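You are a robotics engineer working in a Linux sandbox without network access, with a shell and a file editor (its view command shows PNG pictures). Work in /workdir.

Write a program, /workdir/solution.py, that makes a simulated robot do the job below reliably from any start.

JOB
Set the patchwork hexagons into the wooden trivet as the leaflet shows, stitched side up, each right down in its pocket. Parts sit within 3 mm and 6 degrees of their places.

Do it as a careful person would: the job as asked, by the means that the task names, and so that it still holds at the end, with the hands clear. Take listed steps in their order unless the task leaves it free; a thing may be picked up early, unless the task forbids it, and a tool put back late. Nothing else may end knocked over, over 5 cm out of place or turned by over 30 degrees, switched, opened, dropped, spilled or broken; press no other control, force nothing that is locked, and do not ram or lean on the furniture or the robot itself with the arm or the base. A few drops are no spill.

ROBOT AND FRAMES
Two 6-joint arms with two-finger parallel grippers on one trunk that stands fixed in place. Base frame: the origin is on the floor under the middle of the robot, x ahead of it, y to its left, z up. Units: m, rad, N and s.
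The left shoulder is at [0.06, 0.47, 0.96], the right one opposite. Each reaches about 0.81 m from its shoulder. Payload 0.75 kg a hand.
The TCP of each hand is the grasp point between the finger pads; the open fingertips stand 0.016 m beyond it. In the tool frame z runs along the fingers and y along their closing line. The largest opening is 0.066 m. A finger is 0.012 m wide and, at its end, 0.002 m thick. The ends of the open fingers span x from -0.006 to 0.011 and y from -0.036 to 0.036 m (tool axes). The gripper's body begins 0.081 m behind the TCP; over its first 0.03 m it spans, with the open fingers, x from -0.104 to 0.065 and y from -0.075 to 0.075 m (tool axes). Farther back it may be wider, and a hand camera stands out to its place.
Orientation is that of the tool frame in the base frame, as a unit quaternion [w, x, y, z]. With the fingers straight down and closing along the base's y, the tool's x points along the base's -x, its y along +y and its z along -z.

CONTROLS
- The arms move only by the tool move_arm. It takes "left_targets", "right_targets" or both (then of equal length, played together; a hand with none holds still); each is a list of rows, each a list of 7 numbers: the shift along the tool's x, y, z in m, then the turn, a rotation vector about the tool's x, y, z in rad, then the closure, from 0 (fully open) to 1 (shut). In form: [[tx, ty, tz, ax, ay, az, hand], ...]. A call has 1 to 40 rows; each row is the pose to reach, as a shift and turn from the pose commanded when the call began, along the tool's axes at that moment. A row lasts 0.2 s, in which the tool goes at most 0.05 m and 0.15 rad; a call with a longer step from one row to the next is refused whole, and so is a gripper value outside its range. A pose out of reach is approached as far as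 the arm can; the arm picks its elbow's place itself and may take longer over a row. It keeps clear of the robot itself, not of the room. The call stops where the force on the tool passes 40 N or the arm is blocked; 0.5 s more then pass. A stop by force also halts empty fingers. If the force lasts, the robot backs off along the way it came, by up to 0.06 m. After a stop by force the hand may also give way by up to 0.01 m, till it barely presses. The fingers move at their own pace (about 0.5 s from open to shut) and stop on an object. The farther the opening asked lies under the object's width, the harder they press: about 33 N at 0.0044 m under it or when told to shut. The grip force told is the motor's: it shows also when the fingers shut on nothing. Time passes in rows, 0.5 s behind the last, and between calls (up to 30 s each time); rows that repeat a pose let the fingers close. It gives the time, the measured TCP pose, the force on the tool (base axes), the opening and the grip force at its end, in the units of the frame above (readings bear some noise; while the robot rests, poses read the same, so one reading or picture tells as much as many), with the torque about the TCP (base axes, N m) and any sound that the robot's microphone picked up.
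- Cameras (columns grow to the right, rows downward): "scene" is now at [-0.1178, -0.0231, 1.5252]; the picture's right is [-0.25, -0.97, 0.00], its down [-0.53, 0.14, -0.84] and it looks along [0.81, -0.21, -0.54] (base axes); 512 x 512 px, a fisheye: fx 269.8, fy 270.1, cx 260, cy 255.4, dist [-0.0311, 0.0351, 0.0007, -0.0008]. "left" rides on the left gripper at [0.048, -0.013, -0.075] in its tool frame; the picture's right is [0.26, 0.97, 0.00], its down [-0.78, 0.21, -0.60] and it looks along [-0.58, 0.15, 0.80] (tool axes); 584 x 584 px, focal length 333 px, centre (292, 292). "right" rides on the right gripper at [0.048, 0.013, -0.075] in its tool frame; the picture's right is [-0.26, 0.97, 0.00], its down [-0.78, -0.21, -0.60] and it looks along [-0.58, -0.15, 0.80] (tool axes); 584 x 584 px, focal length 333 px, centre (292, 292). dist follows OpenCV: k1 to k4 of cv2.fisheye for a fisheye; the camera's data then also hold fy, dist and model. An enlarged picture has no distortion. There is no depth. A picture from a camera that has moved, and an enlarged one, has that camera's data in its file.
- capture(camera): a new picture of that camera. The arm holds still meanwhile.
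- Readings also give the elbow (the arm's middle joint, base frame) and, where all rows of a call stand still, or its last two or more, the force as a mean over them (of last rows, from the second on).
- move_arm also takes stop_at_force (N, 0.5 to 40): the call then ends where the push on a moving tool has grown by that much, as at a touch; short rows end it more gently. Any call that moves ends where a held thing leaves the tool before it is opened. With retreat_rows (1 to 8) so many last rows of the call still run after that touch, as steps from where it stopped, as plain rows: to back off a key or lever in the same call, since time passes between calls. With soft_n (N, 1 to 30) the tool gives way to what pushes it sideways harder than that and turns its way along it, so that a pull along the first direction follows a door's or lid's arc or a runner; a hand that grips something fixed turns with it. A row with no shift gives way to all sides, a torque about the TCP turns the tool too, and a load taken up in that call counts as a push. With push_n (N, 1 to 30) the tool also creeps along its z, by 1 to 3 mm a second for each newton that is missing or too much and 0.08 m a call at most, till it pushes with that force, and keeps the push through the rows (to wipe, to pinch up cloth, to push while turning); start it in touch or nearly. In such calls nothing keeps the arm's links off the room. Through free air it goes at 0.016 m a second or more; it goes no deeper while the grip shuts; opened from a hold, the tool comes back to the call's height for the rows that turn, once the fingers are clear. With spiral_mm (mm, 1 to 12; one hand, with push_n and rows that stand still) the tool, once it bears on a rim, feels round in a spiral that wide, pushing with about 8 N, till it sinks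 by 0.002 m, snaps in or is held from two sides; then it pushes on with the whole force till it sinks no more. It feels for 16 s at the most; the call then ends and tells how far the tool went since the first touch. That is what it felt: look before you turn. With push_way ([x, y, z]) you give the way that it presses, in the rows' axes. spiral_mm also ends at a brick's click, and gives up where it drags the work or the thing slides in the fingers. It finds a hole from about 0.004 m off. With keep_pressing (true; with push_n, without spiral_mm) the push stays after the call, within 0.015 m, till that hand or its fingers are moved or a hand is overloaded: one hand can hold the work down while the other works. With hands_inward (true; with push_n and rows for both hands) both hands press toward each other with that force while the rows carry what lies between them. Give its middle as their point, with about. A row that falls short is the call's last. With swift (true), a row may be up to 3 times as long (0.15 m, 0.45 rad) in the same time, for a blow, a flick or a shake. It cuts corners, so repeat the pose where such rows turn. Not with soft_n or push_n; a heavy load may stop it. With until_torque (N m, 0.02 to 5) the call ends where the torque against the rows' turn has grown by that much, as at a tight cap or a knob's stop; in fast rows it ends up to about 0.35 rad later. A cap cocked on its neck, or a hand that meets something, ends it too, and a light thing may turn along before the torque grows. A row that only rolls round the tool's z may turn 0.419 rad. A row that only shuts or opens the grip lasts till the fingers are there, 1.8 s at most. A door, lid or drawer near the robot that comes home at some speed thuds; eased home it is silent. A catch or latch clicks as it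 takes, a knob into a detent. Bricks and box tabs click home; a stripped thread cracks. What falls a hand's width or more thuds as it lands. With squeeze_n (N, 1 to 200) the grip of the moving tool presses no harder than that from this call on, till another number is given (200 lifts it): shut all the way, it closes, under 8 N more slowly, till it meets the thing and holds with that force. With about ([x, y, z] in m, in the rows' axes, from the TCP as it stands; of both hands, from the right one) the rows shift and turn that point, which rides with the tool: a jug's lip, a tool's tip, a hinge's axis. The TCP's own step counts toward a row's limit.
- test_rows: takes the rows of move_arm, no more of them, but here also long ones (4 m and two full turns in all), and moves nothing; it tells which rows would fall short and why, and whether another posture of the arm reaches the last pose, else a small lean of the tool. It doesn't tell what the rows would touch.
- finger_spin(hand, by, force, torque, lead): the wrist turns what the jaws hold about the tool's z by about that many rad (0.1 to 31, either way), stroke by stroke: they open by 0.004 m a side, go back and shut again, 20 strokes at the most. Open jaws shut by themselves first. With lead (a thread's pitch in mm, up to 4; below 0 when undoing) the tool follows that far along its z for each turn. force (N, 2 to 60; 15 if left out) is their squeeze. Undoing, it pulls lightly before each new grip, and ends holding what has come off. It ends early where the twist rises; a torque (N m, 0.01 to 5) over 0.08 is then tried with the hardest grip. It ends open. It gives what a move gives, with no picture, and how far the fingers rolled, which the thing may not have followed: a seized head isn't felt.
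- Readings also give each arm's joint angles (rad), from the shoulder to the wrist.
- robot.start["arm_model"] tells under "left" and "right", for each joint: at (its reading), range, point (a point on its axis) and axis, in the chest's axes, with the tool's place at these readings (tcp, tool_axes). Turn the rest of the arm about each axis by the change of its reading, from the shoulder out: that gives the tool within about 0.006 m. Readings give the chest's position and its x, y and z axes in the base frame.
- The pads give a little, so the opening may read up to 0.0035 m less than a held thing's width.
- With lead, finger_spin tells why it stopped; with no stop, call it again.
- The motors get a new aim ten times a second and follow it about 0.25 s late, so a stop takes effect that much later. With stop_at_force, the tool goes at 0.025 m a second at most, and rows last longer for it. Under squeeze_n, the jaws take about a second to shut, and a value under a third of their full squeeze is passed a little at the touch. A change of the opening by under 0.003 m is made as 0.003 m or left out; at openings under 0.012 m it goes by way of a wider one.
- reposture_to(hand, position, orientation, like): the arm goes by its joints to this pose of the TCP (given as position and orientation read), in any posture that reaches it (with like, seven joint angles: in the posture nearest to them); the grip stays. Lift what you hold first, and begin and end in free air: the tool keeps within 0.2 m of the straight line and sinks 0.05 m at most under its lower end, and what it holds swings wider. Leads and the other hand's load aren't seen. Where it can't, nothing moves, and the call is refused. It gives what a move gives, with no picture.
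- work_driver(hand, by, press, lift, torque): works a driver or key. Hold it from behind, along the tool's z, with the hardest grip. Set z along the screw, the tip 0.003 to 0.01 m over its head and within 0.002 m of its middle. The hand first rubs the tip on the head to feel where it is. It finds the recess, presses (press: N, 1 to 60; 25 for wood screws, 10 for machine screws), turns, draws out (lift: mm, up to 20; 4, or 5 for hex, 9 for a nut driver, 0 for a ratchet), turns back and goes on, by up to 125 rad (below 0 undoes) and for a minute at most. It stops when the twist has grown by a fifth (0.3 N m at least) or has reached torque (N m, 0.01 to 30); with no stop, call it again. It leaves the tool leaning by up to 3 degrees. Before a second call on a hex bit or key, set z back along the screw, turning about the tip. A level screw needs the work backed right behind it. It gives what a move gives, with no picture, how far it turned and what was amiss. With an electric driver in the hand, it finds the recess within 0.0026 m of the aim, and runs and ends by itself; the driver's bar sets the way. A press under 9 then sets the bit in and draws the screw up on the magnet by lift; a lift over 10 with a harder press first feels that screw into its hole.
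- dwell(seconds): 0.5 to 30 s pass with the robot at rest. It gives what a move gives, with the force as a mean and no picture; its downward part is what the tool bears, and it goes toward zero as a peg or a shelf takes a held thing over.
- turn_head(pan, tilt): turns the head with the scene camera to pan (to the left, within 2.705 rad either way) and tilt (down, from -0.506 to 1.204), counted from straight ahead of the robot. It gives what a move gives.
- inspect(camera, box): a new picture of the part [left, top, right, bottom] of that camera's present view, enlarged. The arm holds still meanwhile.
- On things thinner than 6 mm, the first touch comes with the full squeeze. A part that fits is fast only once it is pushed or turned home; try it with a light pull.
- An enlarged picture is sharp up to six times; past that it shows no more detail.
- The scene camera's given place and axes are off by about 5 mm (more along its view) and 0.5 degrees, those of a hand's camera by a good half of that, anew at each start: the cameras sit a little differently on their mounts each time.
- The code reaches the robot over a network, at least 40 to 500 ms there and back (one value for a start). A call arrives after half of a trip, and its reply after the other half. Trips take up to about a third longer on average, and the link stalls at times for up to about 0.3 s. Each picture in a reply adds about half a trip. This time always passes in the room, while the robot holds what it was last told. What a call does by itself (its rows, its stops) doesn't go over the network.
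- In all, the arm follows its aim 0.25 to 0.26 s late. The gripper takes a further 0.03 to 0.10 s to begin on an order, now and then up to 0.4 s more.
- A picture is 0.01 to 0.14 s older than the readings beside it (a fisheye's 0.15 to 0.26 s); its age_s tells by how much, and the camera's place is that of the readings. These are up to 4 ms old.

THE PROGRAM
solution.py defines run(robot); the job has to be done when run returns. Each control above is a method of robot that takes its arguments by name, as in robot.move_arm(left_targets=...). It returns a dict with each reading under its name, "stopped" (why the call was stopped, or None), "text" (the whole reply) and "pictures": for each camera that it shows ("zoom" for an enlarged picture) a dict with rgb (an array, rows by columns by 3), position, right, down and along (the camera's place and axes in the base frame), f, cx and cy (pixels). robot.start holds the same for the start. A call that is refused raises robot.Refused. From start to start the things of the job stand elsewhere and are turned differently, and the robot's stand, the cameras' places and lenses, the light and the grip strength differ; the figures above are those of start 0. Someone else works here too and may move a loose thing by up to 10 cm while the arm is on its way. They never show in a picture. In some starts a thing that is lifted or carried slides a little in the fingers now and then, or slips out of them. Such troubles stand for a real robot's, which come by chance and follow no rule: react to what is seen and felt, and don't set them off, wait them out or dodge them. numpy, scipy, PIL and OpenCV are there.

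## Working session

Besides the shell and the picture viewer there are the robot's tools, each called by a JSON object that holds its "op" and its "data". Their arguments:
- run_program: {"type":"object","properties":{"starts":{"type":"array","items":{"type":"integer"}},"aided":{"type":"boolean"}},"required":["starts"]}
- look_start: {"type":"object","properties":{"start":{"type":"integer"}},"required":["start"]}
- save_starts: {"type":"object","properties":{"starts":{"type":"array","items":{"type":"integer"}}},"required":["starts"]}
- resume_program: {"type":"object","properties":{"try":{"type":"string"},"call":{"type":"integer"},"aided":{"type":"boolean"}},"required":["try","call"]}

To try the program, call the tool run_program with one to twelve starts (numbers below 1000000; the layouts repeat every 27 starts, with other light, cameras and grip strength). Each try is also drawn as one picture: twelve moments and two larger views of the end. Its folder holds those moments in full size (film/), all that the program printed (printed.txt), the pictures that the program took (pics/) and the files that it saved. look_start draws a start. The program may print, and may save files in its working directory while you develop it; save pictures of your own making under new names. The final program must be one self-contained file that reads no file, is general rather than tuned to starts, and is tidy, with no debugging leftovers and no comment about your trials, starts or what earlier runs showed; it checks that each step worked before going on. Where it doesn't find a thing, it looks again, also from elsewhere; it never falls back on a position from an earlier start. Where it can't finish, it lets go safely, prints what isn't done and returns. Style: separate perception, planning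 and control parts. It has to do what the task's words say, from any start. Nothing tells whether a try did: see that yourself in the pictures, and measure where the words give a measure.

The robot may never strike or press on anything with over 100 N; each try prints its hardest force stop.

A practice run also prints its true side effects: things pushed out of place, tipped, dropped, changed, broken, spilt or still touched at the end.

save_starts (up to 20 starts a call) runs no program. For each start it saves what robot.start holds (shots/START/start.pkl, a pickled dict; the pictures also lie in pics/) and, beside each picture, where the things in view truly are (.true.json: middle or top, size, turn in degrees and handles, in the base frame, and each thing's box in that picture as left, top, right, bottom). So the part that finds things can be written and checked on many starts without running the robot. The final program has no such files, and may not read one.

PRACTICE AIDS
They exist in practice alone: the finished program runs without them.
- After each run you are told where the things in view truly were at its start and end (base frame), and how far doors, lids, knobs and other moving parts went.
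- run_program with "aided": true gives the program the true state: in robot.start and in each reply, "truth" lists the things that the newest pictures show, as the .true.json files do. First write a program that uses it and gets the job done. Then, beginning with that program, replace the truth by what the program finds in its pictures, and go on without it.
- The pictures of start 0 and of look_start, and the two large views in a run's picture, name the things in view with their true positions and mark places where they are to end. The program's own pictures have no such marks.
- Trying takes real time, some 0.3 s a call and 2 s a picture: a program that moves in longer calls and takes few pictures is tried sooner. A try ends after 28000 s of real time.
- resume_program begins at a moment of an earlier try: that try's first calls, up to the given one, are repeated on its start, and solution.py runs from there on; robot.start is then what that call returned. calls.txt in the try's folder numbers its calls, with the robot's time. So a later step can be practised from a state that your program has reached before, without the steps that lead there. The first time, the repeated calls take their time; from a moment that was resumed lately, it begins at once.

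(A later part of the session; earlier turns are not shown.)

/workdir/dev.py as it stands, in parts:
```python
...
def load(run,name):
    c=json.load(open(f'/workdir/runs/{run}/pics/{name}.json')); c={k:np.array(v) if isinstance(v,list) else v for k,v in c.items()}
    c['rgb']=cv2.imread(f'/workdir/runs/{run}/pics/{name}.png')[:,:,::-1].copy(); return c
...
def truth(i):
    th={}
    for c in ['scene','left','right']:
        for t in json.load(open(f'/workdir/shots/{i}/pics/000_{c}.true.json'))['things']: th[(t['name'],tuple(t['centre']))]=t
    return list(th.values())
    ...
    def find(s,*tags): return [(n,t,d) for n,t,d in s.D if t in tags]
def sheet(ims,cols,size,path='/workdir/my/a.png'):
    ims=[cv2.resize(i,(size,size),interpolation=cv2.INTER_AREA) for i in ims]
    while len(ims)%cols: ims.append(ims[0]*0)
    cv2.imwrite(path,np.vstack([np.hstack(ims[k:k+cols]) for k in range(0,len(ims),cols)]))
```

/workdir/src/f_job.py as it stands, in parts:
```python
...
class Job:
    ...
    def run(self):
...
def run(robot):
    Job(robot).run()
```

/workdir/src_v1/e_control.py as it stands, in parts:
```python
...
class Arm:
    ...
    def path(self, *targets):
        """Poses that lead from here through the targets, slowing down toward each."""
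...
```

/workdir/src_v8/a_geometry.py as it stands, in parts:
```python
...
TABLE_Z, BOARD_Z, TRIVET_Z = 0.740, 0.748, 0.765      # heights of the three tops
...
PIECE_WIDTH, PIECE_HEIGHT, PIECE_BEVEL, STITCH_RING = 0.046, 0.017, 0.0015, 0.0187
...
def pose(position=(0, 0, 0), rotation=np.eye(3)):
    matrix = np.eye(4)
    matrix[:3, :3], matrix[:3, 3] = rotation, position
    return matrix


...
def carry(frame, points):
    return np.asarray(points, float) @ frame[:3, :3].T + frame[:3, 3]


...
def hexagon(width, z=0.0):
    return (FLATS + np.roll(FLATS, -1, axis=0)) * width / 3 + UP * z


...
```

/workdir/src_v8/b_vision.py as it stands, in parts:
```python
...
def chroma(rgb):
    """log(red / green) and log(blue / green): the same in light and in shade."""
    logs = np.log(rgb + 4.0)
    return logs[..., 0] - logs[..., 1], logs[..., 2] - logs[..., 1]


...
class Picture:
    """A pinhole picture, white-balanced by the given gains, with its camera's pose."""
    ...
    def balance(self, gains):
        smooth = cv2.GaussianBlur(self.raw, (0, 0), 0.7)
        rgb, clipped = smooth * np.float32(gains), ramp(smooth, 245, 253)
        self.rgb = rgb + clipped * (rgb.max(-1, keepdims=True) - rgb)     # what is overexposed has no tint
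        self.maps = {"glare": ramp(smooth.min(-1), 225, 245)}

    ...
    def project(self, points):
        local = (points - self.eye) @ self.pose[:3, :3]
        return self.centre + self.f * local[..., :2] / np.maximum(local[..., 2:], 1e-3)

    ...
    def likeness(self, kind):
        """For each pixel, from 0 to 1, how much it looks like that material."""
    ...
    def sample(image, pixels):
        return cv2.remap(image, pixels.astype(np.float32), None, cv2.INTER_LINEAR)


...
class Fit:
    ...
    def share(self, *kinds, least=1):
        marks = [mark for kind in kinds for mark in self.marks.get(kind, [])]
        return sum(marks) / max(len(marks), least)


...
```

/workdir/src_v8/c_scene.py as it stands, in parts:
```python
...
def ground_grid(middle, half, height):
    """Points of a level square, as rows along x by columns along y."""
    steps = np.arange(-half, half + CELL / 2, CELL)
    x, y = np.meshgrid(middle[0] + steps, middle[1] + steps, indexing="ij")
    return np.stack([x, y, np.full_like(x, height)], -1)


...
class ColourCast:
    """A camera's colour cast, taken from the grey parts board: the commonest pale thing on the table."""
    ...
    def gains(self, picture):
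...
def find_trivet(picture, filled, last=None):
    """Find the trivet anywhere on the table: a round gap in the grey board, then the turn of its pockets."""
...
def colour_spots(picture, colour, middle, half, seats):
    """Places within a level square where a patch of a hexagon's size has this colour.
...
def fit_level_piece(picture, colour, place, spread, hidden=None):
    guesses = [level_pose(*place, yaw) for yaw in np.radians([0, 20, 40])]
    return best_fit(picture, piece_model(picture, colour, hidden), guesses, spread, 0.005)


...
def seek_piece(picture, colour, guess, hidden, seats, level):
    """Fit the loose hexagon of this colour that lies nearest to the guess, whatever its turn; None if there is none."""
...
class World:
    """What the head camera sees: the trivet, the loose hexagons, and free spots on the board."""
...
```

```bash
cd /workdir; export OMP_NUM_THREADS=1; cat > s1.py <<'E'
from dev import *
import os
from multiprocessing import Pool
def first(run):
    zs=[os.path.basename(p)[:-4] for p in sorted(glob.glob(f'runs/{run}/pics/*_zoom.png'))]
    return zs
def job(run):
    s=int(run.split('start')[1]); zs=first(run)
    if not zs: return None
    p=Picture(load(run,zs[0])); p.balance(ColourCast().gains(p))
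    fit=find_trivet(p,[])
    w=World(p,fit.pose,[])
    T=[t for t in truth(s%27) if 'hexagon' in t['name']]
    out=[]
    for t in T:
        c=t['name'].split()[0]
        m=[q for q in w.pieces if q.colour==c and np.linalg.norm(q.pose[:2,3]-t['centre'][:2])<0.04]
        out.append((c,np.round(t['centre'][:2],3),m[0].score if m else None))
    return run,zs[0],fit.score,out
if __name__=='__main__':
    runs=[os.path.basename(d) for r in ('032','033','036','041') for d in sorted(glob.glob(f'runs/{r}_start*'))]
    with Pool(3) as P: R=P.map(job,runs)
    for r in R:
        print(r[0],r[1],round(r[2],2),len(r[3]),'missing',[(c,x) for c,x,s in r[3] if s is None],'low',[(c,round(s,2)) for c,x,s in r[3] if s is not None and s<0.75])
E
time python s1.py
```

```text
032_start10007 006_zoom 0.56 14 missing [] low []
032_start1001 005_zoom 0.45 14 missing [] low []
032_start11008 006_zoom 0.43 14 missing [] low []
032_start12008 006_zoom 0.54 14 missing [] low []
032_start2003 006_zoom 0.5 14 missing [] low []
032_start3003 006_zoom 0.55 14 missing [] low []
032_start4005 006_zoom 0.5 14 missing [] low []
032_start5006 005_zoom 0.52 14 missing [] low []
032_start6007 006_zoom 0.55 14 missing [] low []
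032_start7007 006_zoom 0.48 14 missing [] low []
032_start8007 006_zoom 0.51 14 missing [] low []
032_start9007 006_zoom 0.57 14 missing [] low []
033_start13500 006_zoom 0.47 14 missing [] low []
033_start14338 006_zoom 0.47 14 missing [] low []
033_start15582 006_zoom 0.54 14 missing [] low []
033_start16555 006_zoom 0.51 14 missing [] low []
033_start17800 006_zoom 0.53 14 missing [] low []
033_start18935 005_zoom 0.58 14 missing [] low []
033_start19801 006_zoom 0.56 14 missing [] low []
033_start20775 006_zoom 0.55 14 missing [] low []
033_start21915 006_zoom 0.54 14 missing [] low []
033_start23052 006_zoom 0.53 14 missing [] low []
033_start23971 006_zoom 0.56 14 missing [] low []
033_start25106 005_zoom 0.54 14 missing [] low []
036_start26133 006_zoom 0.36 14 missing [] low []
036_start27268 006_zoom 0.54 14 missing [] low []
036_start28403 006_zoom 0.41 14 missing [] low []
041_start107764 006_zoom 0.52 14 missing [] low []
041_start144154 005_zoom 0.53 14 missing [] low []
041_start153486 006_zoom 0.49 14 missing [] low []
041_start203256 006_zoom 0.56 14 missing [] low []
041_start232980 006_zoom 0.59 14 missing [] low []
041_start251337 006_zoom 0.52 14 missing [] low []
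041_start360111 006_zoom 0.5 14 missing [] low []
041_start364515 006_zoom 0.52 14 missing [] low []
041_start480410 006_zoom 0.56 14 missing [] low []
041_start655975 006_zoom 0.54 14 missing [] low []
041_start71121 006_zoom 0.45 14 missing [] low []
041_start750146 006_zoom 0.33 14 missing [] low []
real	0m33.958s
user	0m56.028s
sys	0m1.925s
```

```bash
cd /workdir; export OMP_NUM_THREADS=1; cat > s2.py <<'E'
from dev import *
import os
run='041_start71121'
zs=[os.path.basename(p)[:-4] for p in sorted(glob.glob(f'runs/{run}/pics/*_zoom.png'))]
cast=ColourCast(); order=[(0.5,0),(-0.5,0),(0,1),(0,-1),(1.5,0)]
wide=['006_zoom','031_zoom','059_zoom','085_zoom','117_zoom','143_zoom','148_zoom']
ims=[]
for z in zs[:13]:
    p=Picture(load(run,z)); g=cast.gains(p); p.balance(g)
    if z in wide:
        filled=order[:min(wide.index(z),5)]
        if z=='031_zoom': filled=[(-0.5,0)]
        if z=='085_zoom': filled=order[:2]+[(0,-1)]
        fit=find_trivet(p,filled); w=World(p,fit.pose,filled)
        print(z,g,round(fit.score,2),[(q.pose[:2,3].round(3),round(q.score,2)) for q in w.pieces if q.colour=='pink'])
        sp=colour_spots(p,'pink',[0.5,0,BOARD_Z+PIECE_HEIGHT],0.6,w.seats)
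        for place in sp:
            f=fit_level_piece(p,'pink',place,[0.02,0.02,1e-3,0.02,0.02,0.3])
            print('   spot',place.round(3),round(f.share('pink'),2),round(f.share('crease'),2),round(f.share('stitch'),2))
        u=p.project(np.array([0.559,-0.159,0.756])).round().astype(int)
        crop=lambda im: cv2.resize(np.ascontiguousarray(np.pad(im,((30,30),(30,30),(0,0)))[u[1]:u[1]+60,u[0]:u[0]+60]),(280,280),interpolation=cv2.INTER_NEAREST)
        ims.append(np.vstack([crop(p.raw[:,:,::-1].astype(np.uint8)),crop((np.dstack([p.likeness('white'),p.likeness('glare'),p.likeness('pink')])*255).astype(np.uint8))]))
cv2.imwrite('my/a.png',np.hstack(ims))
E
time python s2.py
```

```text
006_zoom [0.9632 1.     1.0592] 0.45 [(array([0.416, 0.339]), np.float64(1.21)), (array([ 0.555, -0.16 ]), np.float64(1.15))]
   spot [0.416 0.34  0.765] 0.89 0.96 0.39
   spot [ 0.554 -0.158  0.765] 0.78 0.97 0.18
   spot [0.734 0.1   0.765] 0.11 0.26 0.29
   spot [0.774 0.208 0.765] 0.15 0.16 0.22
   spot [0.8   0.102 0.765] 0.35 0.0 0.24
   spot [0.826 0.212 0.765] 0.12 0.03 0.1
   spot [0.834 0.428 0.765] 0.27 0.07 0.14
031_zoom [0.9632 1.     1.0592] 0.42 [(array([0.416, 0.339]), np.float64(1.21)), (array([ 0.555, -0.16 ]), np.float64(1.14))]
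   spot [0.416 0.34  0.765] 0.9 0.97 0.44
   spot [ 0.554 -0.156  0.765] 0.76 0.98 0.14
   spot [0.734 0.1   0.765] 0.1 0.37 0.19
   spot [0.774 0.208 0.765] 0.16 0.16 0.23
   spot [0.8   0.102 0.765] 0.32 0.0 0.22
   spot [0.826 0.212 0.765] 0.08 0.06 0.12
   spot [0.834 0.428 0.765] 0.25 0.09 0.14
059_zoom [1.0177 1.     0.9975] 0.61 [(array([0.416, 0.339]), np.float64(1.36)), (array([ 0.555, -0.161]), np.float64(0.77))]
   spot [0.414 0.34  0.765] 0.86 0.96 0.46
   spot [ 0.548 -0.158  0.765] 0.44 0.89 0.11
085_zoom [1.0228 1.     0.9975] 0.63 [(array([0.416, 0.339]), np.float64(1.36)), (array([ 0.555, -0.161]), np.float64(0.71))]
   spot [0.414 0.34  0.765] 0.86 0.97 0.49
   spot [ 0.548 -0.156  0.765] 0.42 0.88 0.11
117_zoom [1.0228 1.     0.9975] 0.64 [(array([0.417, 0.339]), np.float64(1.36)), (array([ 0.554, -0.161]), np.float64(0.76))]
   spot [0.416 0.34  0.765] 0.86 0.97 0.46
   spot [ 0.548 -0.158  0.765] 0.42 0.75 0.15
143_zoom [1.0228 1.     0.9975] 0.66 [(array([0.849, 0.426]), np.float64(0.72))]
   spot [ 0.546 -0.156  0.765] 0.32 0.79 0.09
   spot [0.848 0.426 0.765] 0.38 0.08 0.09
148_zoom [1.0228 1.     0.9975] 0.67 [(array([ 0.556, -0.163]), np.float64(0.6))]
   spot [ 0.556 -0.162  0.765] 0.4 0.99 0.12
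real	0m12.605s
user	0m12.121s
sys	0m0.411s
```

View /workdir/my/a.png

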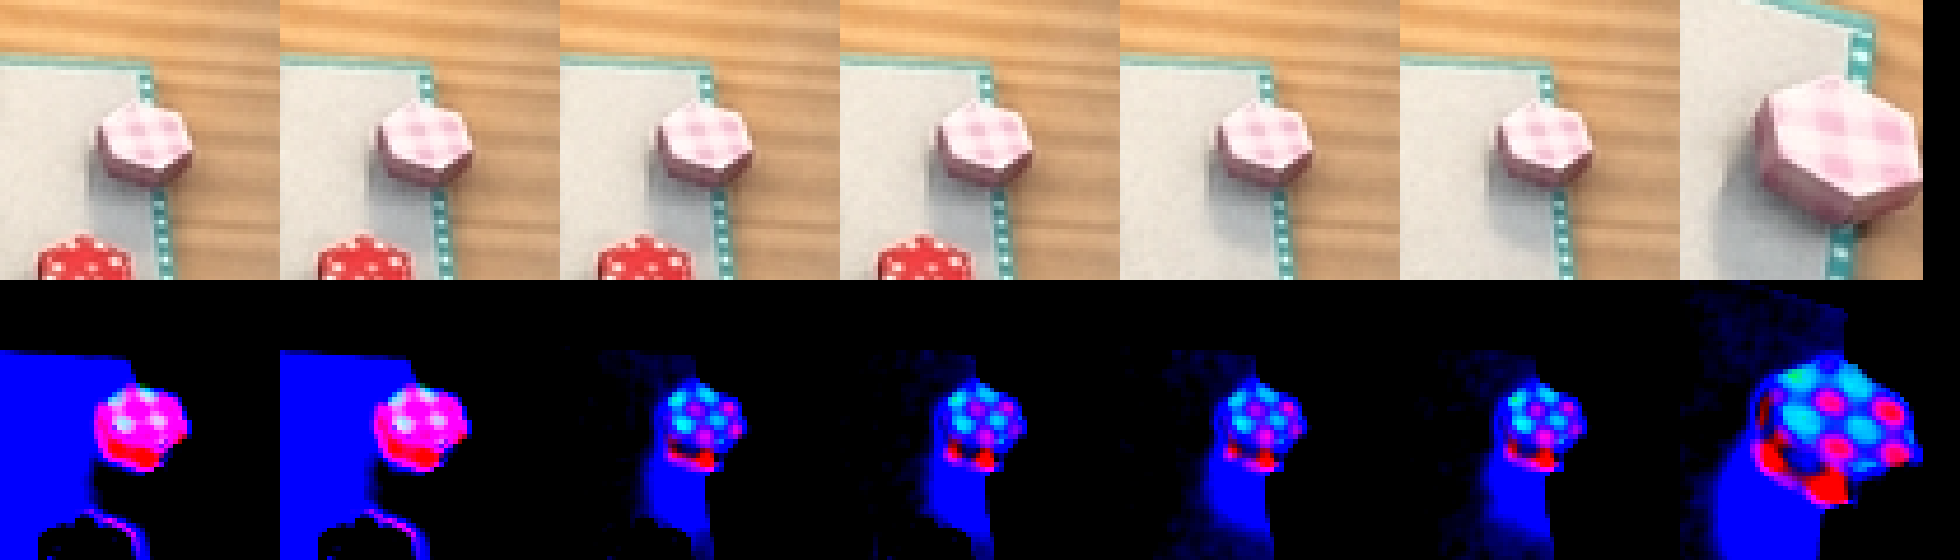

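```bash
cd /workdir; export OMP_NUM_THREADS=1; for d in runs/0{32,33,36,41}_*; do echo -n "$(basename $d):$(grep -c turn_head $d/calls.txt) "; done; echo; cat > s3.py <<'E'
from dev import *
import os
from multiprocessing import Pool
def job(run):
    s=int(run.split('start')[1])
    zs=[os.path.basename(p)[:-4] for p in sorted(glob.glob(f'runs/{run}/pics/*_zoom.png'),key=lambda f:int(os.path.basename(f).split('_')[0]))]
    if len(zs)<8: return None
    cast=ColourCast(); wide=[]; f0=None
    for z in zs[:8]:
        p=Picture(load(run,z)); g=cast.gains(p); p.balance(g)
        f0=f0 or p.f
        if abs(p.f/f0-1)<0.02: wide.append((z,p,g))
    z,p,g=wide[-1]
    p0=wide[0][1]
    tv=find_trivet(p0,[]).pose
    T=[t for t in truth(s%27) if 'pink hexagon' in t['name']]
    bare=np.maximum(p.likeness("board"),p.likeness("wood"))
    out=[]
    for place in colour_spots(p,'pink',[0.5,0,BOARD_Z+PIECE_HEIGHT],0.6,{}):
        if not 0.15<place[0]<0.85: continue
        fit=fit_level_piece(p,'pink',place,[0.02,0.02,1e-3,0.02,0.02,0.3])
        around=p.project(carry(fit.pose,[hexagon(w,-PIECE_HEIGHT/2) for w in (0.07,0.08,0.09)]))
        real=min(np.linalg.norm(fit.pose[:2,3]-t['centre'][:2]) for t in T)
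        out.append((real,fit.pose[:2,3],fit.share('pink'),fit.share('crease'),p.sample(bare,around).mean()))
    return run,z,g,out
if __name__=='__main__':
    runs=[os.path.basename(d) for d in sorted(glob.glob('runs/*_start*')) if len(glob.glob(d+'/pics/*_zoom.png'))>=20]
    with Pool(3) as P: R=[r for r in P.map(job,runs) if r]
    pickle.dump(R,open('s3.pkl','wb'))
    for run,z,g,out in R:
        print(run,z,g[[0,2]].round(2),'real',[(round(a,2),round(b,2),round(c,2)) for r,x,a,b,c in out if r<0.04],'other',[(x.round(2).tolist(),round(a,2),round(b,2),round(c,2)) for r,x,a,b,c in out if r>=0.04 and a>0.2])
E
time python s3.py | sed 's/np.float[0-9]*//g'
```

```text
032_start10007:1 032_start1001:1 032_start11008:1 032_start12008:1 032_start2003:1 032_start3003:1 032_start4005:1 032_start5006:1 032_start6007:1 032_start7007:1 032_start8007:1 032_start9007:1 033_start13500:1 033_start14338:1 033_start15582:1 033_start16555:1 033_start17800:1 033_start18935:1 033_start19801:1 033_start20775:1 033_start21915:1 033_start23052:1 033_start23971:1 033_start25106:1 036_start26133:1 036_start27268:1 036_start28403:1 041_start107764:1 041_start144154:1 041_start153486:1 041_start203256:1 041_start232980:1 041_start251337:1 041_start360111:1 041_start364515:1 041_start480410:1 041_start655975:1 041_start71121:3 041_start750146:1 
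023_start47 277_zoom [1.02 0.97] real [] other [([0.43, 0.01], (0.56), (0.57), (0.4)), ([0.58, 0.01], (0.62), (0.92), (0.63)), ([0.85, 0.14], (0.3), (0.0), (0.69))]
024_start47 182_zoom [1.02 0.97] real [((0.86), (0.99), (1.0))] other [([0.56, -0.23], (0.71), (0.98), (0.83)), ([0.85, 0.14], (0.31), (0.01), (0.65))]
025_start38 104_zoom [0.95 1.11] real [((0.6), (0.99), (1.0)), ((0.59), (0.28), (0.83))] other []
026_start54 105_zoom [1.09 0.98] real [((0.81), (0.98), (1.0)), ((0.74), (0.59), (0.7))] other [([0.84, 0.06], (0.41), (0.0), (0.41))]
026_start57 119_zoom [0.97 1.09] real [((0.77), (0.98), (1.0)), ((0.72), (0.98), (0.79))] other []
026_start58 120_zoom [0.98 1.06] real [((0.76), (0.98), (1.0)), ((0.81), (0.99), (0.87))] other []
026_start61 116_zoom [1.01 1.04] real [((0.85), (0.98), (1.0)), ((0.87), (0.98), (0.88))] other []
026_start62 124_zoom [0.99 1.02] real [((0.87), (0.97), (1.0)), ((0.82), (0.97), (0.77))] other [([0.84, 0.22], (0.44), (0.0), (0.44))]
026_start64 109_zoom [0.98 1.08] real [((0.84), (0.97), (1.0)), ((0.74), (0.97), (0.91))] other [([0.83, 0.15], (0.29), (0.05), (0.68))]
026_start66 108_zoom [0.96 1.05] real [((0.81), (0.98), (1.0)), ((0.63), (0.98), (0.71))] other [([0.81, 0.22], (0.46), (0.0), (0.43))]
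026_start72 108_zoom [1.02 0.99] real [((0.74), (0.98), (1.0)), ((0.8), (0.98), (0.72))] other []
026_start75 119_zoom [0.95 1.08] real [((0.94), (0.97), (1.0)), ((0.81), (0.98), (0.89))] other [([0.78, 0.11], (0.44), (0.0), (0.46)), ([0.83, 0.11], (0.38), (0.0), (0.67)), ([0.84, -0.09], (0.2), (0.27), (0.6))]
026_start76 119_zoom [1.   1.08] real [((0.78), (0.98), (1.0)), ((0.74), (0.93), (0.97))] other []
026_start79 111_zoom [0.98 1.09] real [((0.71), (0.98), (1.0)), ((0.56), (0.97), (0.97))] other []
026_start80 136_zoom [0.95 1.02] real [((0.26), (0.98), (0.96)), ((0.61), (0.38), (0.87))] other []
028_start64 226_zoom [0.98 1.08] real [] other [([0.43, 0.11], (0.55), (0.99), (0.93)), ([0.58, 0.11], (0.53), (0.97), (0.79)), ([0.82, 0.16], (0.37), (0.01), (0.68))]
029_start72 238_zoom [1.02 0.99] real [] other [([0.38, 0.1], (0.62), (0.98), (0.94)), ([0.54, 0.1], (0.63), (0.85), (0.58))]
031_start75 195_zoom [0.95 1.08] real [((0.86), (0.98), (1.0))] other [([0.43, -0.01], (0.55), (0.99), (0.96)), ([0.78, 0.11], (0.43), (0.0), (0.47)), ([0.84, 0.11], (0.3), (0.03), (0.67))]
032_start10007 123_zoom [1.02 1.06] real [((0.82), (0.95), (1.0)), ((0.48), (0.98), (0.86))] other []
032_start1001 109_zoom [1.05 1.  ] real [((0.82), (0.97), (1.0)), ((0.88), (0.91), (0.87))] other []
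032_start11008 134_zoom [0.95 1.08] real [((0.88), (0.96), (1.0)), ((0.48), (0.99), (0.75))] other [([0.82, -0.11], (0.36), (0.0), (0.58))]
032_start12008 112_zoom [0.98 0.99] real [((0.84), (0.98), (1.0)), ((0.73), (0.97), (0.9))] other [([0.86, 0.13], (0.31), (0.0), (0.67))]
032_start2003 109_zoom [0.97 1.05] real [((0.95), (0.97), (0.99)), ((0.86), (0.98), (0.84))] other []
032_start3003 108_zoom [0.85 1.1 ] real [((0.72), (0.99), (1.0)), ((0.64), (0.96), (0.78))] other [([0.81, 0.2], (0.39), (0.0), (0.57))]
032_start4005 132_zoom [1.09 0.95] real [((0.75), (0.98), (1.0)), ((0.74), (0.98), (0.92))] other []
032_start5006 105_zoom [0.98 1.04] real [((0.88), (0.96), (1.0)), ((0.66), (0.58), (0.73))] other []
032_start6007 128_zoom [1.02 1.03] real [((0.78), (0.97), (1.0)), ((0.8), (0.99), (0.68))] other []
032_start7007 113_zoom [1.02 1.04] real [((0.96), (0.97), (1.0)), ((0.86), (0.94), (0.87))] other []
032_start8007 118_zoom [0.96 1.05] real [((0.9), (0.98), (0.95)), ((0.51), (0.97), (0.92))] other []
032_start9007 119_zoom [1.01 0.99] real [((0.89), (0.98), (1.0)), ((0.57), (0.98), (0.79))] other []
033_start13500 107_zoom [0.99 1.04] real [((0.87), (0.97), (1.0)), ((0.68), (0.51), (0.77))] other [([0.84, 0.07], (0.42), (0.0), (0.41))]
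033_start14338 120_zoom [0.98 1.05] real [((0.9), (0.95), (1.0)), ((0.84), (0.97), (0.87))] other []
033_start15582 107_zoom [1.03 1.  ] real [((0.85), (0.97), (1.0)), ((0.63), (0.99), (0.81))] other [([0.8, 0.09], (0.34), (0.0), (0.53))]
033_start16555 109_zoom [1.01 0.99] real [((0.85), (0.97), (1.0)), ((0.79), (0.97), (0.88))] other []
033_start17800 111_zoom [0.99 0.98] real [((0.77), (0.98), (1.0)), ((0.79), (0.99), (0.87))] other [([0.8, 0.1], (0.39), (0.0), (0.42))]
033_start18935 125_zoom [0.97 1.05] real [((0.91), (0.97), (1.0)), ((0.82), (0.99), (0.78))] other [([0.85, 0.22], (0.46), (0.0), (0.49))]
033_start19801 122_zoom [1. 1.] real [((0.82), (0.99), (1.0)), ((0.81), (0.98), (0.91))] other []
033_start20775 109_zoom [0.99 1.01] real [((0.92), (0.97), (1.0)), ((0.78), (0.99), (0.71))] other [([0.8, 0.2], (0.46), (0.0), (0.46))]
033_start21915 113_zoom [1.01 0.98] real [((0.84), (0.99), (1.0)), ((0.77), (0.99), (0.73))] other [([0.81, 0.28], (0.41), (0.0), (0.63))]
033_start23052 135_zoom [1.01 0.99] real [((0.95), (0.98), (1.0)), ((0.53), (0.69), (0.55))] other [([0.85, 0.11], (0.3), (0.05), (0.66))]
033_start23971 093_zoom [1.08 1.01] real [((0.84), (0.99), (1.0)), ((0.79), (0.99), (0.98))] other []
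033_start25106 131_zoom [1.03 0.99] real [((0.93), (0.98), (1.0)), ((0.75), (0.98), (0.83))] other [([0.8, 0.16], (0.44), (0.0), (0.47)), ([0.83, -0.16], (0.39), (0.0), (0.57))]
036_start26133 133_zoom [1.01 1.  ] real [((0.79), (0.97), (1.0)), ((0.74), (0.59), (0.62))] other [([0.85, 0.27], (0.4), (0.0), (0.46))]
036_start27268 109_zoom [0.99 1.06] real [((0.8), (0.98), (1.0)), ((0.51), (0.97), (0.83))] other []
036_start28403 125_zoom [0.97 1.06] real [((0.95), (0.94), (1.0)), ((0.58), (0.41), (0.9))] other []
041_start107764 136_zoom [0.97 1.07] real [((0.72), (0.99), (1.0)), ((0.76), (0.98), (0.88))] other [([0.84, 0.1], (0.37), (0.01), (0.66))]
041_start144154 106_zoom [0.97 1.05] real [((0.73), (0.98), (1.0)), ((0.86), (0.99), (0.87))] other []
041_start153486 106_zoom [0.98 0.99] real [((0.79), (0.97), (1.0)), ((0.83), (0.99), (0.72))] other [([0.78, 0.27], (0.38), (0.0), (0.67)), ([0.82, -0.05], (0.41), (0.0), (0.64))]
041_start203256 110_zoom [0.98 1.07] real [((0.79), (0.97), (1.0)), ((0.73), (0.56), (0.79))] other []
041_start232980 115_zoom [1.   0.97] real [((0.95), (0.98), (1.0)), ((0.74), (0.56), (0.65))] other []
041_start251337 111_zoom [0.95 1.06] real [((0.91), (0.96), (1.0)), ((0.85), (0.97), (0.86))] other [([0.78, 0.13], (0.51), (0.0), (0.47)), ([0.84, 0.13], (0.32), (0.06), (0.67))]
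041_start360111 117_zoom [0.97 1.05] real [((0.8), (0.98), (1.0)), ((0.79), (0.99), (0.64))] other [([0.79, 0.21], (0.45), (0.0), (0.44)), ([0.85, 0.21], (0.3), (0.04), (0.67))]
041_start364515 101_zoom [1.05 1.  ] real [((0.88), (0.98), (0.93)), ((0.48), (0.93), (0.87))] other [([0.86, -0.1], (0.39), (0.0), (0.54))]
041_start480410 116_zoom [0.98 1.01] real [((0.77), (0.99), (1.0)), ((0.47), (0.36), (0.75))] other [([0.83, -0.2], (0.34), (0.0), (0.63))]
041_start655975 109_zoom [1.05 0.95] real [((0.78), (0.97), (1.0)), ((0.85), (0.98), (0.9))] other []
041_start71121 117_zoom [1.02 1.  ] real [((0.86), (0.97), (1.0)), ((0.42), (0.75), (0.7))] other []
041_start750146 113_zoom [1.   1.04] real [((0.93), (0.94), (0.97)), ((0.55), (0.96), (0.92))] other []
real	0m41.950s
user	1m14.204s
sys	0m2.411s
```

```bash
cd /workdir; export OMP_NUM_THREADS=1; cat > s4.py <<'E'
from dev import *
import os
ims=[]
runs=[os.path.basename(d) for d in sorted(glob.glob('runs/*_start*')) if len(glob.glob(d+'/pics/*_zoom.png'))>=8]
seen=set(); R=[]
for run in runs:
    s=run.split('start')[1]
    if s in seen: continue
    z=[os.path.basename(p)[:-4] for p in sorted(glob.glob(f'runs/{run}/pics/*_zoom.png'),key=lambda f:int(os.path.basename(f).split('_')[0]))]
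    p=Picture(load(run,z[0]))
    if p.f>700: continue
    seen.add(s)
    T=truth(int(s)%27); b=[t for t in T if 'board' in t['name']][0]['centre']
    g=ground_grid(b[:2],0.3,BOARD_Z)[::3,::3].reshape(-1,3); g=g[(abs(g[:,0]-b[0])<0.13)&(abs(g[:,1]-b[1])<0.29)&(np.hypot(g[:,0]-b[0]-0.02,g[:,1]-b[1])>0.17)]
    for t in T:
        if 'hexagon' in t['name']: g=g[np.hypot(g[:,0]-t['centre'][0]-0.01,g[:,1]-t['centre'][1])>0.05]
    rgb=p.sample(cv2.GaussianBlur(p.raw,(0,0),1.5),p.project(g[None]))[0]
    a,bb=chroma(rgb); w=(a-bb)/2
    R.append((np.percentile(w,92)-np.percentile(w,8),run,np.percentile(rgb.mean(1),[8,92]),p.raw[:,:,::-1].astype(np.uint8)))
R.sort(key=lambda r:-r[0])
for r in R[:14]: print(round(r[0],3),r[1],r[2].round())
print(len(R))
ims=[]
for r in R[:12]:
    im=r[3].copy(); cv2.putText(im,r[1],(5,20),0,0.7,(0,0,255),2); ims.append(im)
sheet(ims,4,480)
E
time python s4.py
```

```text
0.069 041_start71121 [165. 228.]
0.065 033_start23052 [163. 209.]
0.038 026_start80 [175. 224.]
0.028 041_start203256 [157. 221.]
0.028 025_start38 [163. 218.]
0.019 032_start10007 [152. 178.]
0.017 041_start750146 [144. 167.]
0.015 032_start8007 [187. 219.]
0.014 026_start64 [153. 186.]
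0.014 026_start75 [176. 213.]
0.013 041_start107764 [162. 207.]
0.013 032_start11008 [159. 221.]
0.013 036_start27268 [180. 193.]
0.011 026_start57 [167. 188.]
53
real	0m4.558s
user	0m3.989s
sys	0m0.166s
```

View /workdir/my/a.png

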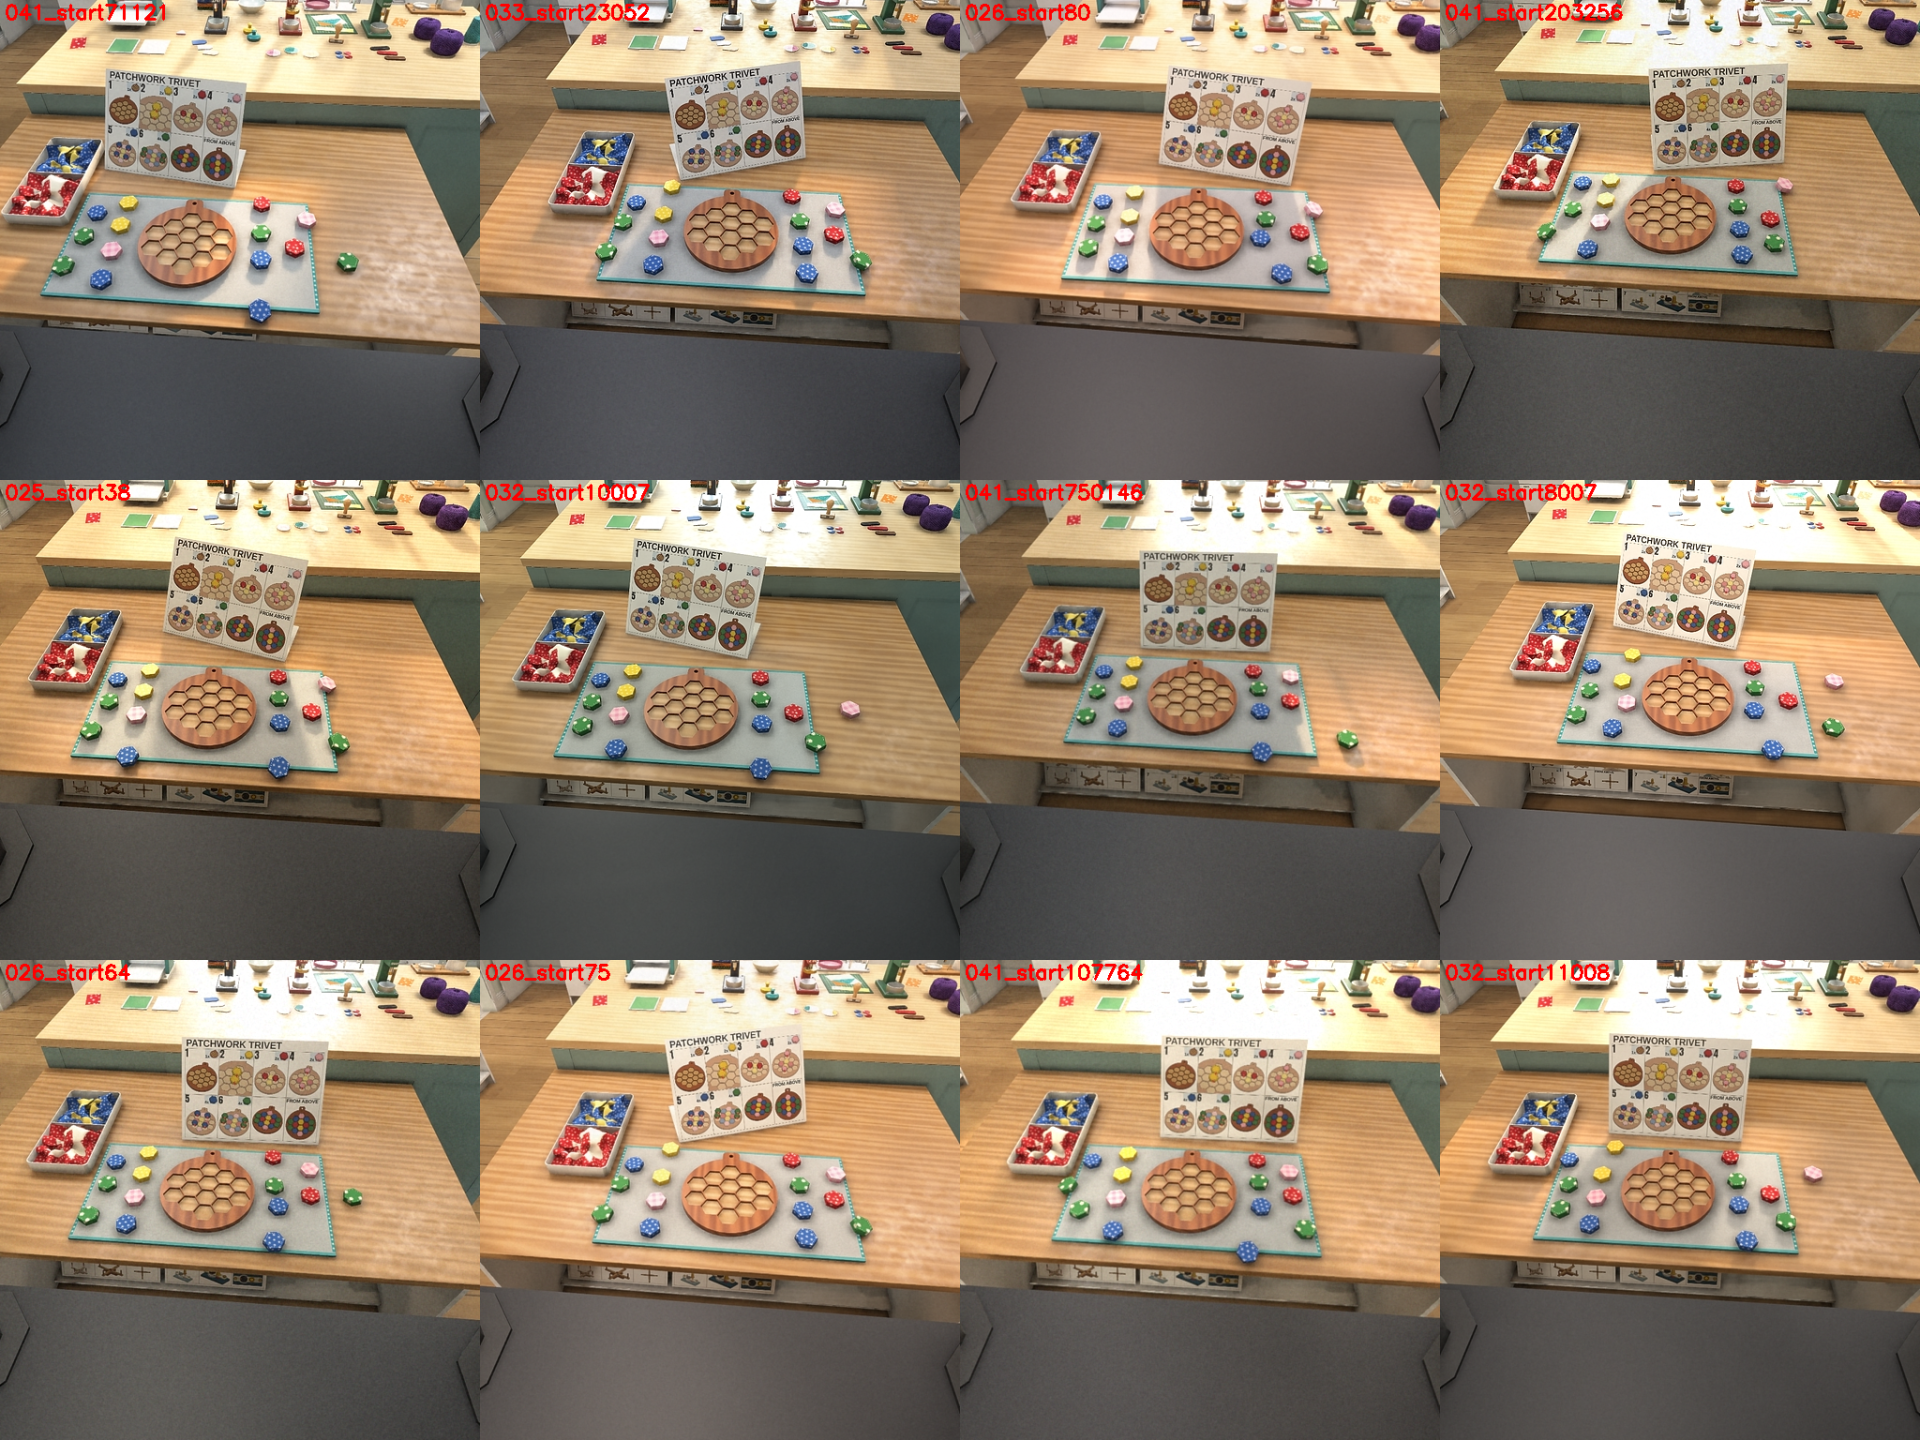

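```bash
cd /workdir; export OMP_NUM_THREADS=1; cat > s5.py <<'E'
from dev import *
import os
from m41c import segs
def tint(w): return np.exp(np.array([w,0,-w]))
def nm(p): return os.path.basename(p)[:-4]
for run,truexy in (('041_start71121',[0.559,-0.159]),('033_start23052',None),('026_start80',None),('041_start203256',None)):
    s=int(run.split('start')[1])
    T=[t for t in truth(s%27) if 'pink hexagon' in t['name']]
    ps=sorted(glob.glob(f'runs/{run}/pics/*.png'),key=lambda f:int(os.path.basename(f).split('_')[0]))
    casts={c:ColourCast() for c in ('left','right')}
    done=0
    for f in ps:
        n=nm(f); cam=n.split('_')[1]
        if cam not in casts or n.startswith('000'): continue
        if int(n.split('_')[0])>200: break
        p=Picture(load(run,n)); g=casts[cam].gains(p)
        for t in T:
            c=np.array(t['centre'])+[0,0,0.0085]
            u=p.project(c)
            if np.linalg.norm(u-[292,250])<90 and np.linalg.norm(c-p.eye)<0.19:
                out=[]
                for w in (0,0.03,0.06):
                    p.balance(g*tint(w))
                    fit=seek_piece(p,'pink',pose(c),lambda q:np.zeros(len(q),bool),{},False)
                    out.append(None if fit is None else (round(fit.score,2),(fit.pose[:3,3]*1e3).round().tolist()))
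                print(run,n,g.round(2),out)
E
time python s5.py | sed 's/np.float[0-9]*//g'
```

```text
041_start71121 121_left [1.1  1.   0.94] [((0.61), [413.0, 343.0, 768.0]), ((0.62), [412.0, 343.0, 767.0]), ((0.57), [412.0, 343.0, 767.0])]
041_start71121 123_left [1.1  1.   0.94] [((0.7), [413.0, 349.0, 769.0]), ((0.65), [413.0, 349.0, 769.0]), ((0.56), [413.0, 349.0, 769.0])]
041_start71121 129_left [1.1  1.   0.94] [((0.65), [416.0, 350.0, 770.0]), ((0.61), [416.0, 350.0, 770.0]), ((0.51), [417.0, 349.0, 769.0])]
041_start71121 151_right [1.03 1.   1.04] [((0.65), [560.0, -159.0, 768.0]), ((0.66), [560.0, -159.0, 767.0]), ((0.65), [561.0, -160.0, 767.0])]
041_start71121 155_right [1.03 1.   1.03] [((0.65), [560.0, -160.0, 768.0]), ((0.66), [560.0, -160.0, 768.0]), ((0.66), [560.0, -160.0, 766.0])]
041_start71121 157_right [1.03 1.   1.03] [((0.68), [560.0, -160.0, 768.0]), ((0.73), [560.0, -161.0, 768.0]), ((0.72), [560.0, -161.0, 768.0])]
041_start71121 159_right [1.04 1.   1.03] [((0.6), [560.0, -161.0, 768.0]), ((0.74), [560.0, -161.0, 768.0]), ((0.7), [560.0, -161.0, 768.0])]
041_start71121 164_right [1.04 1.   1.03] [((0.66), [561.0, -159.0, 770.0]), ((0.66), [561.0, -159.0, 769.0]), ((0.63), [561.0, -159.0, 769.0])]
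033_start23052 138_right [1.01 1.   0.97] [((0.7), [599.0, -291.0, 759.0]), ((0.67), [599.0, -291.0, 760.0]), ((0.58), [599.0, -291.0, 760.0])]
033_start23052 141_right [1.01 1.   0.97] [((0.64), [599.0, -293.0, 760.0]), ((0.5), [599.0, -293.0, 760.0]), ((0.4), [599.0, -293.0, 759.0])]
033_start23052 145_right [1.01 1.   0.97] [((0.59), [599.0, -294.0, 760.0]), ((0.46), [599.0, -294.0, 760.0]), ((0.37), [599.0, -294.0, 760.0])]
033_start23052 152_right [1.01 1.   0.97] [((0.61), [598.0, -295.0, 760.0]), ((0.45), [599.0, -295.0, 760.0]), ((0.4), [599.0, -295.0, 760.0])]
033_start23052 169_left [1.01 1.   1.  ] [((0.73), [473.0, 193.0, 764.0]), ((0.73), [473.0, 193.0, 764.0]), ((0.63), [473.0, 193.0, 764.0])]
033_start23052 171_left [1.01 1.   1.  ] [((0.79), [475.0, 191.0, 764.0]), ((0.75), [475.0, 191.0, 764.0]), ((0.62), [475.0, 191.0, 764.0])]
033_start23052 176_left [1.01 1.   1.  ] [((0.79), [476.0, 189.0, 766.0]), ((0.73), [476.0, 189.0, 765.0]), ((0.61), [476.0, 189.0, 765.0])]
026_start80 140_right [0.96 1.   1.01] [((0.53), [610.0, -291.0, 763.0]), ((0.46), [610.0, -291.0, 763.0]), ((0.43), [609.0, -291.0, 763.0])]
026_start80 142_right [0.96 1.   1.01] [((0.48), [608.0, -287.0, 761.0]), ((0.43), [608.0, -287.0, 762.0]), ((0.34), [608.0, -287.0, 762.0])]
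026_start80 147_right [0.97 1.   1.01] [((0.63), [608.0, -288.0, 761.0]), ((0.52), [608.0, -288.0, 761.0]), ((0.41), [608.0, -288.0, 761.0])]
026_start80 164_left [0.95 1.   1.03] [((0.62), [473.0, 224.0, 761.0]), ((0.64), [473.0, 224.0, 759.0]), ((0.48), [473.0, 224.0, 759.0])]
026_start80 166_left [0.95 1.   1.03] [((0.62), [472.0, 224.0, 761.0]), ((0.6), [472.0, 224.0, 760.0]), ((0.39), [472.0, 224.0, 760.0])]
026_start80 171_left [0.95 1.   1.03] [((0.67), [473.0, 223.0, 763.0]), ((0.52), [473.0, 223.0, 763.0]), ((0.34), [473.0, 223.0, 764.0])]
041_start203256 138_left [0.98 1.   1.07] [((0.71), [517.0, 241.0, 760.0]), ((0.7), [517.0, 241.0, 760.0]), ((0.62), [517.0, 240.0, 755.0])]
041_start203256 140_left [0.98 1.   1.08] [((0.73), [519.0, 242.0, 760.0]), ((0.7), [519.0, 242.0, 760.0]), ((0.61), [519.0, 242.0, 760.0])]
041_start203256 145_left [0.98 1.   1.08] [((0.69), [522.0, 240.0, 760.0]), ((0.66), [522.0, 240.0, 760.0]), ((0.53), [522.0, 240.0, 760.0])]
041_start203256 162_right [0.96 1.   1.1 ] [((0.65), [707.0, -285.0, 762.0]), ((0.77), [707.0, -286.0, 761.0]), ((0.74), [707.0, -286.0, 761.0])]
041_start203256 166_right [0.96 1.   1.1 ] [((0.9), [704.0, -283.0, 761.0]), ((0.87), [704.0, -283.0, 761.0]), ((0.8), [704.0, -283.0, 761.0])]
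041_start203256 168_right [0.96 1.   1.1 ] [((0.8), [703.0, -284.0, 761.0]), ((0.65), [703.0, -284.0, 761.0]), ((0.54), [703.0, -284.0, 761.0])]
041_start203256 173_right [0.96 1.   1.1 ] [((0.82), [704.0, -283.0, 761.0]), ((0.69), [704.0, -283.0, 761.0]), ((0.56), [704.0, -283.0, 762.0])]
041_start203256 179_right [0.96 1.   1.1 ] [((0.82), [703.0, -284.0, 763.0]), ((0.67), [703.0, -284.0, 763.0]), ((0.55), [703.0, -284.0, 763.0])]
real	1m7.479s
user	1m2.427s
sys	0m0.452s
```

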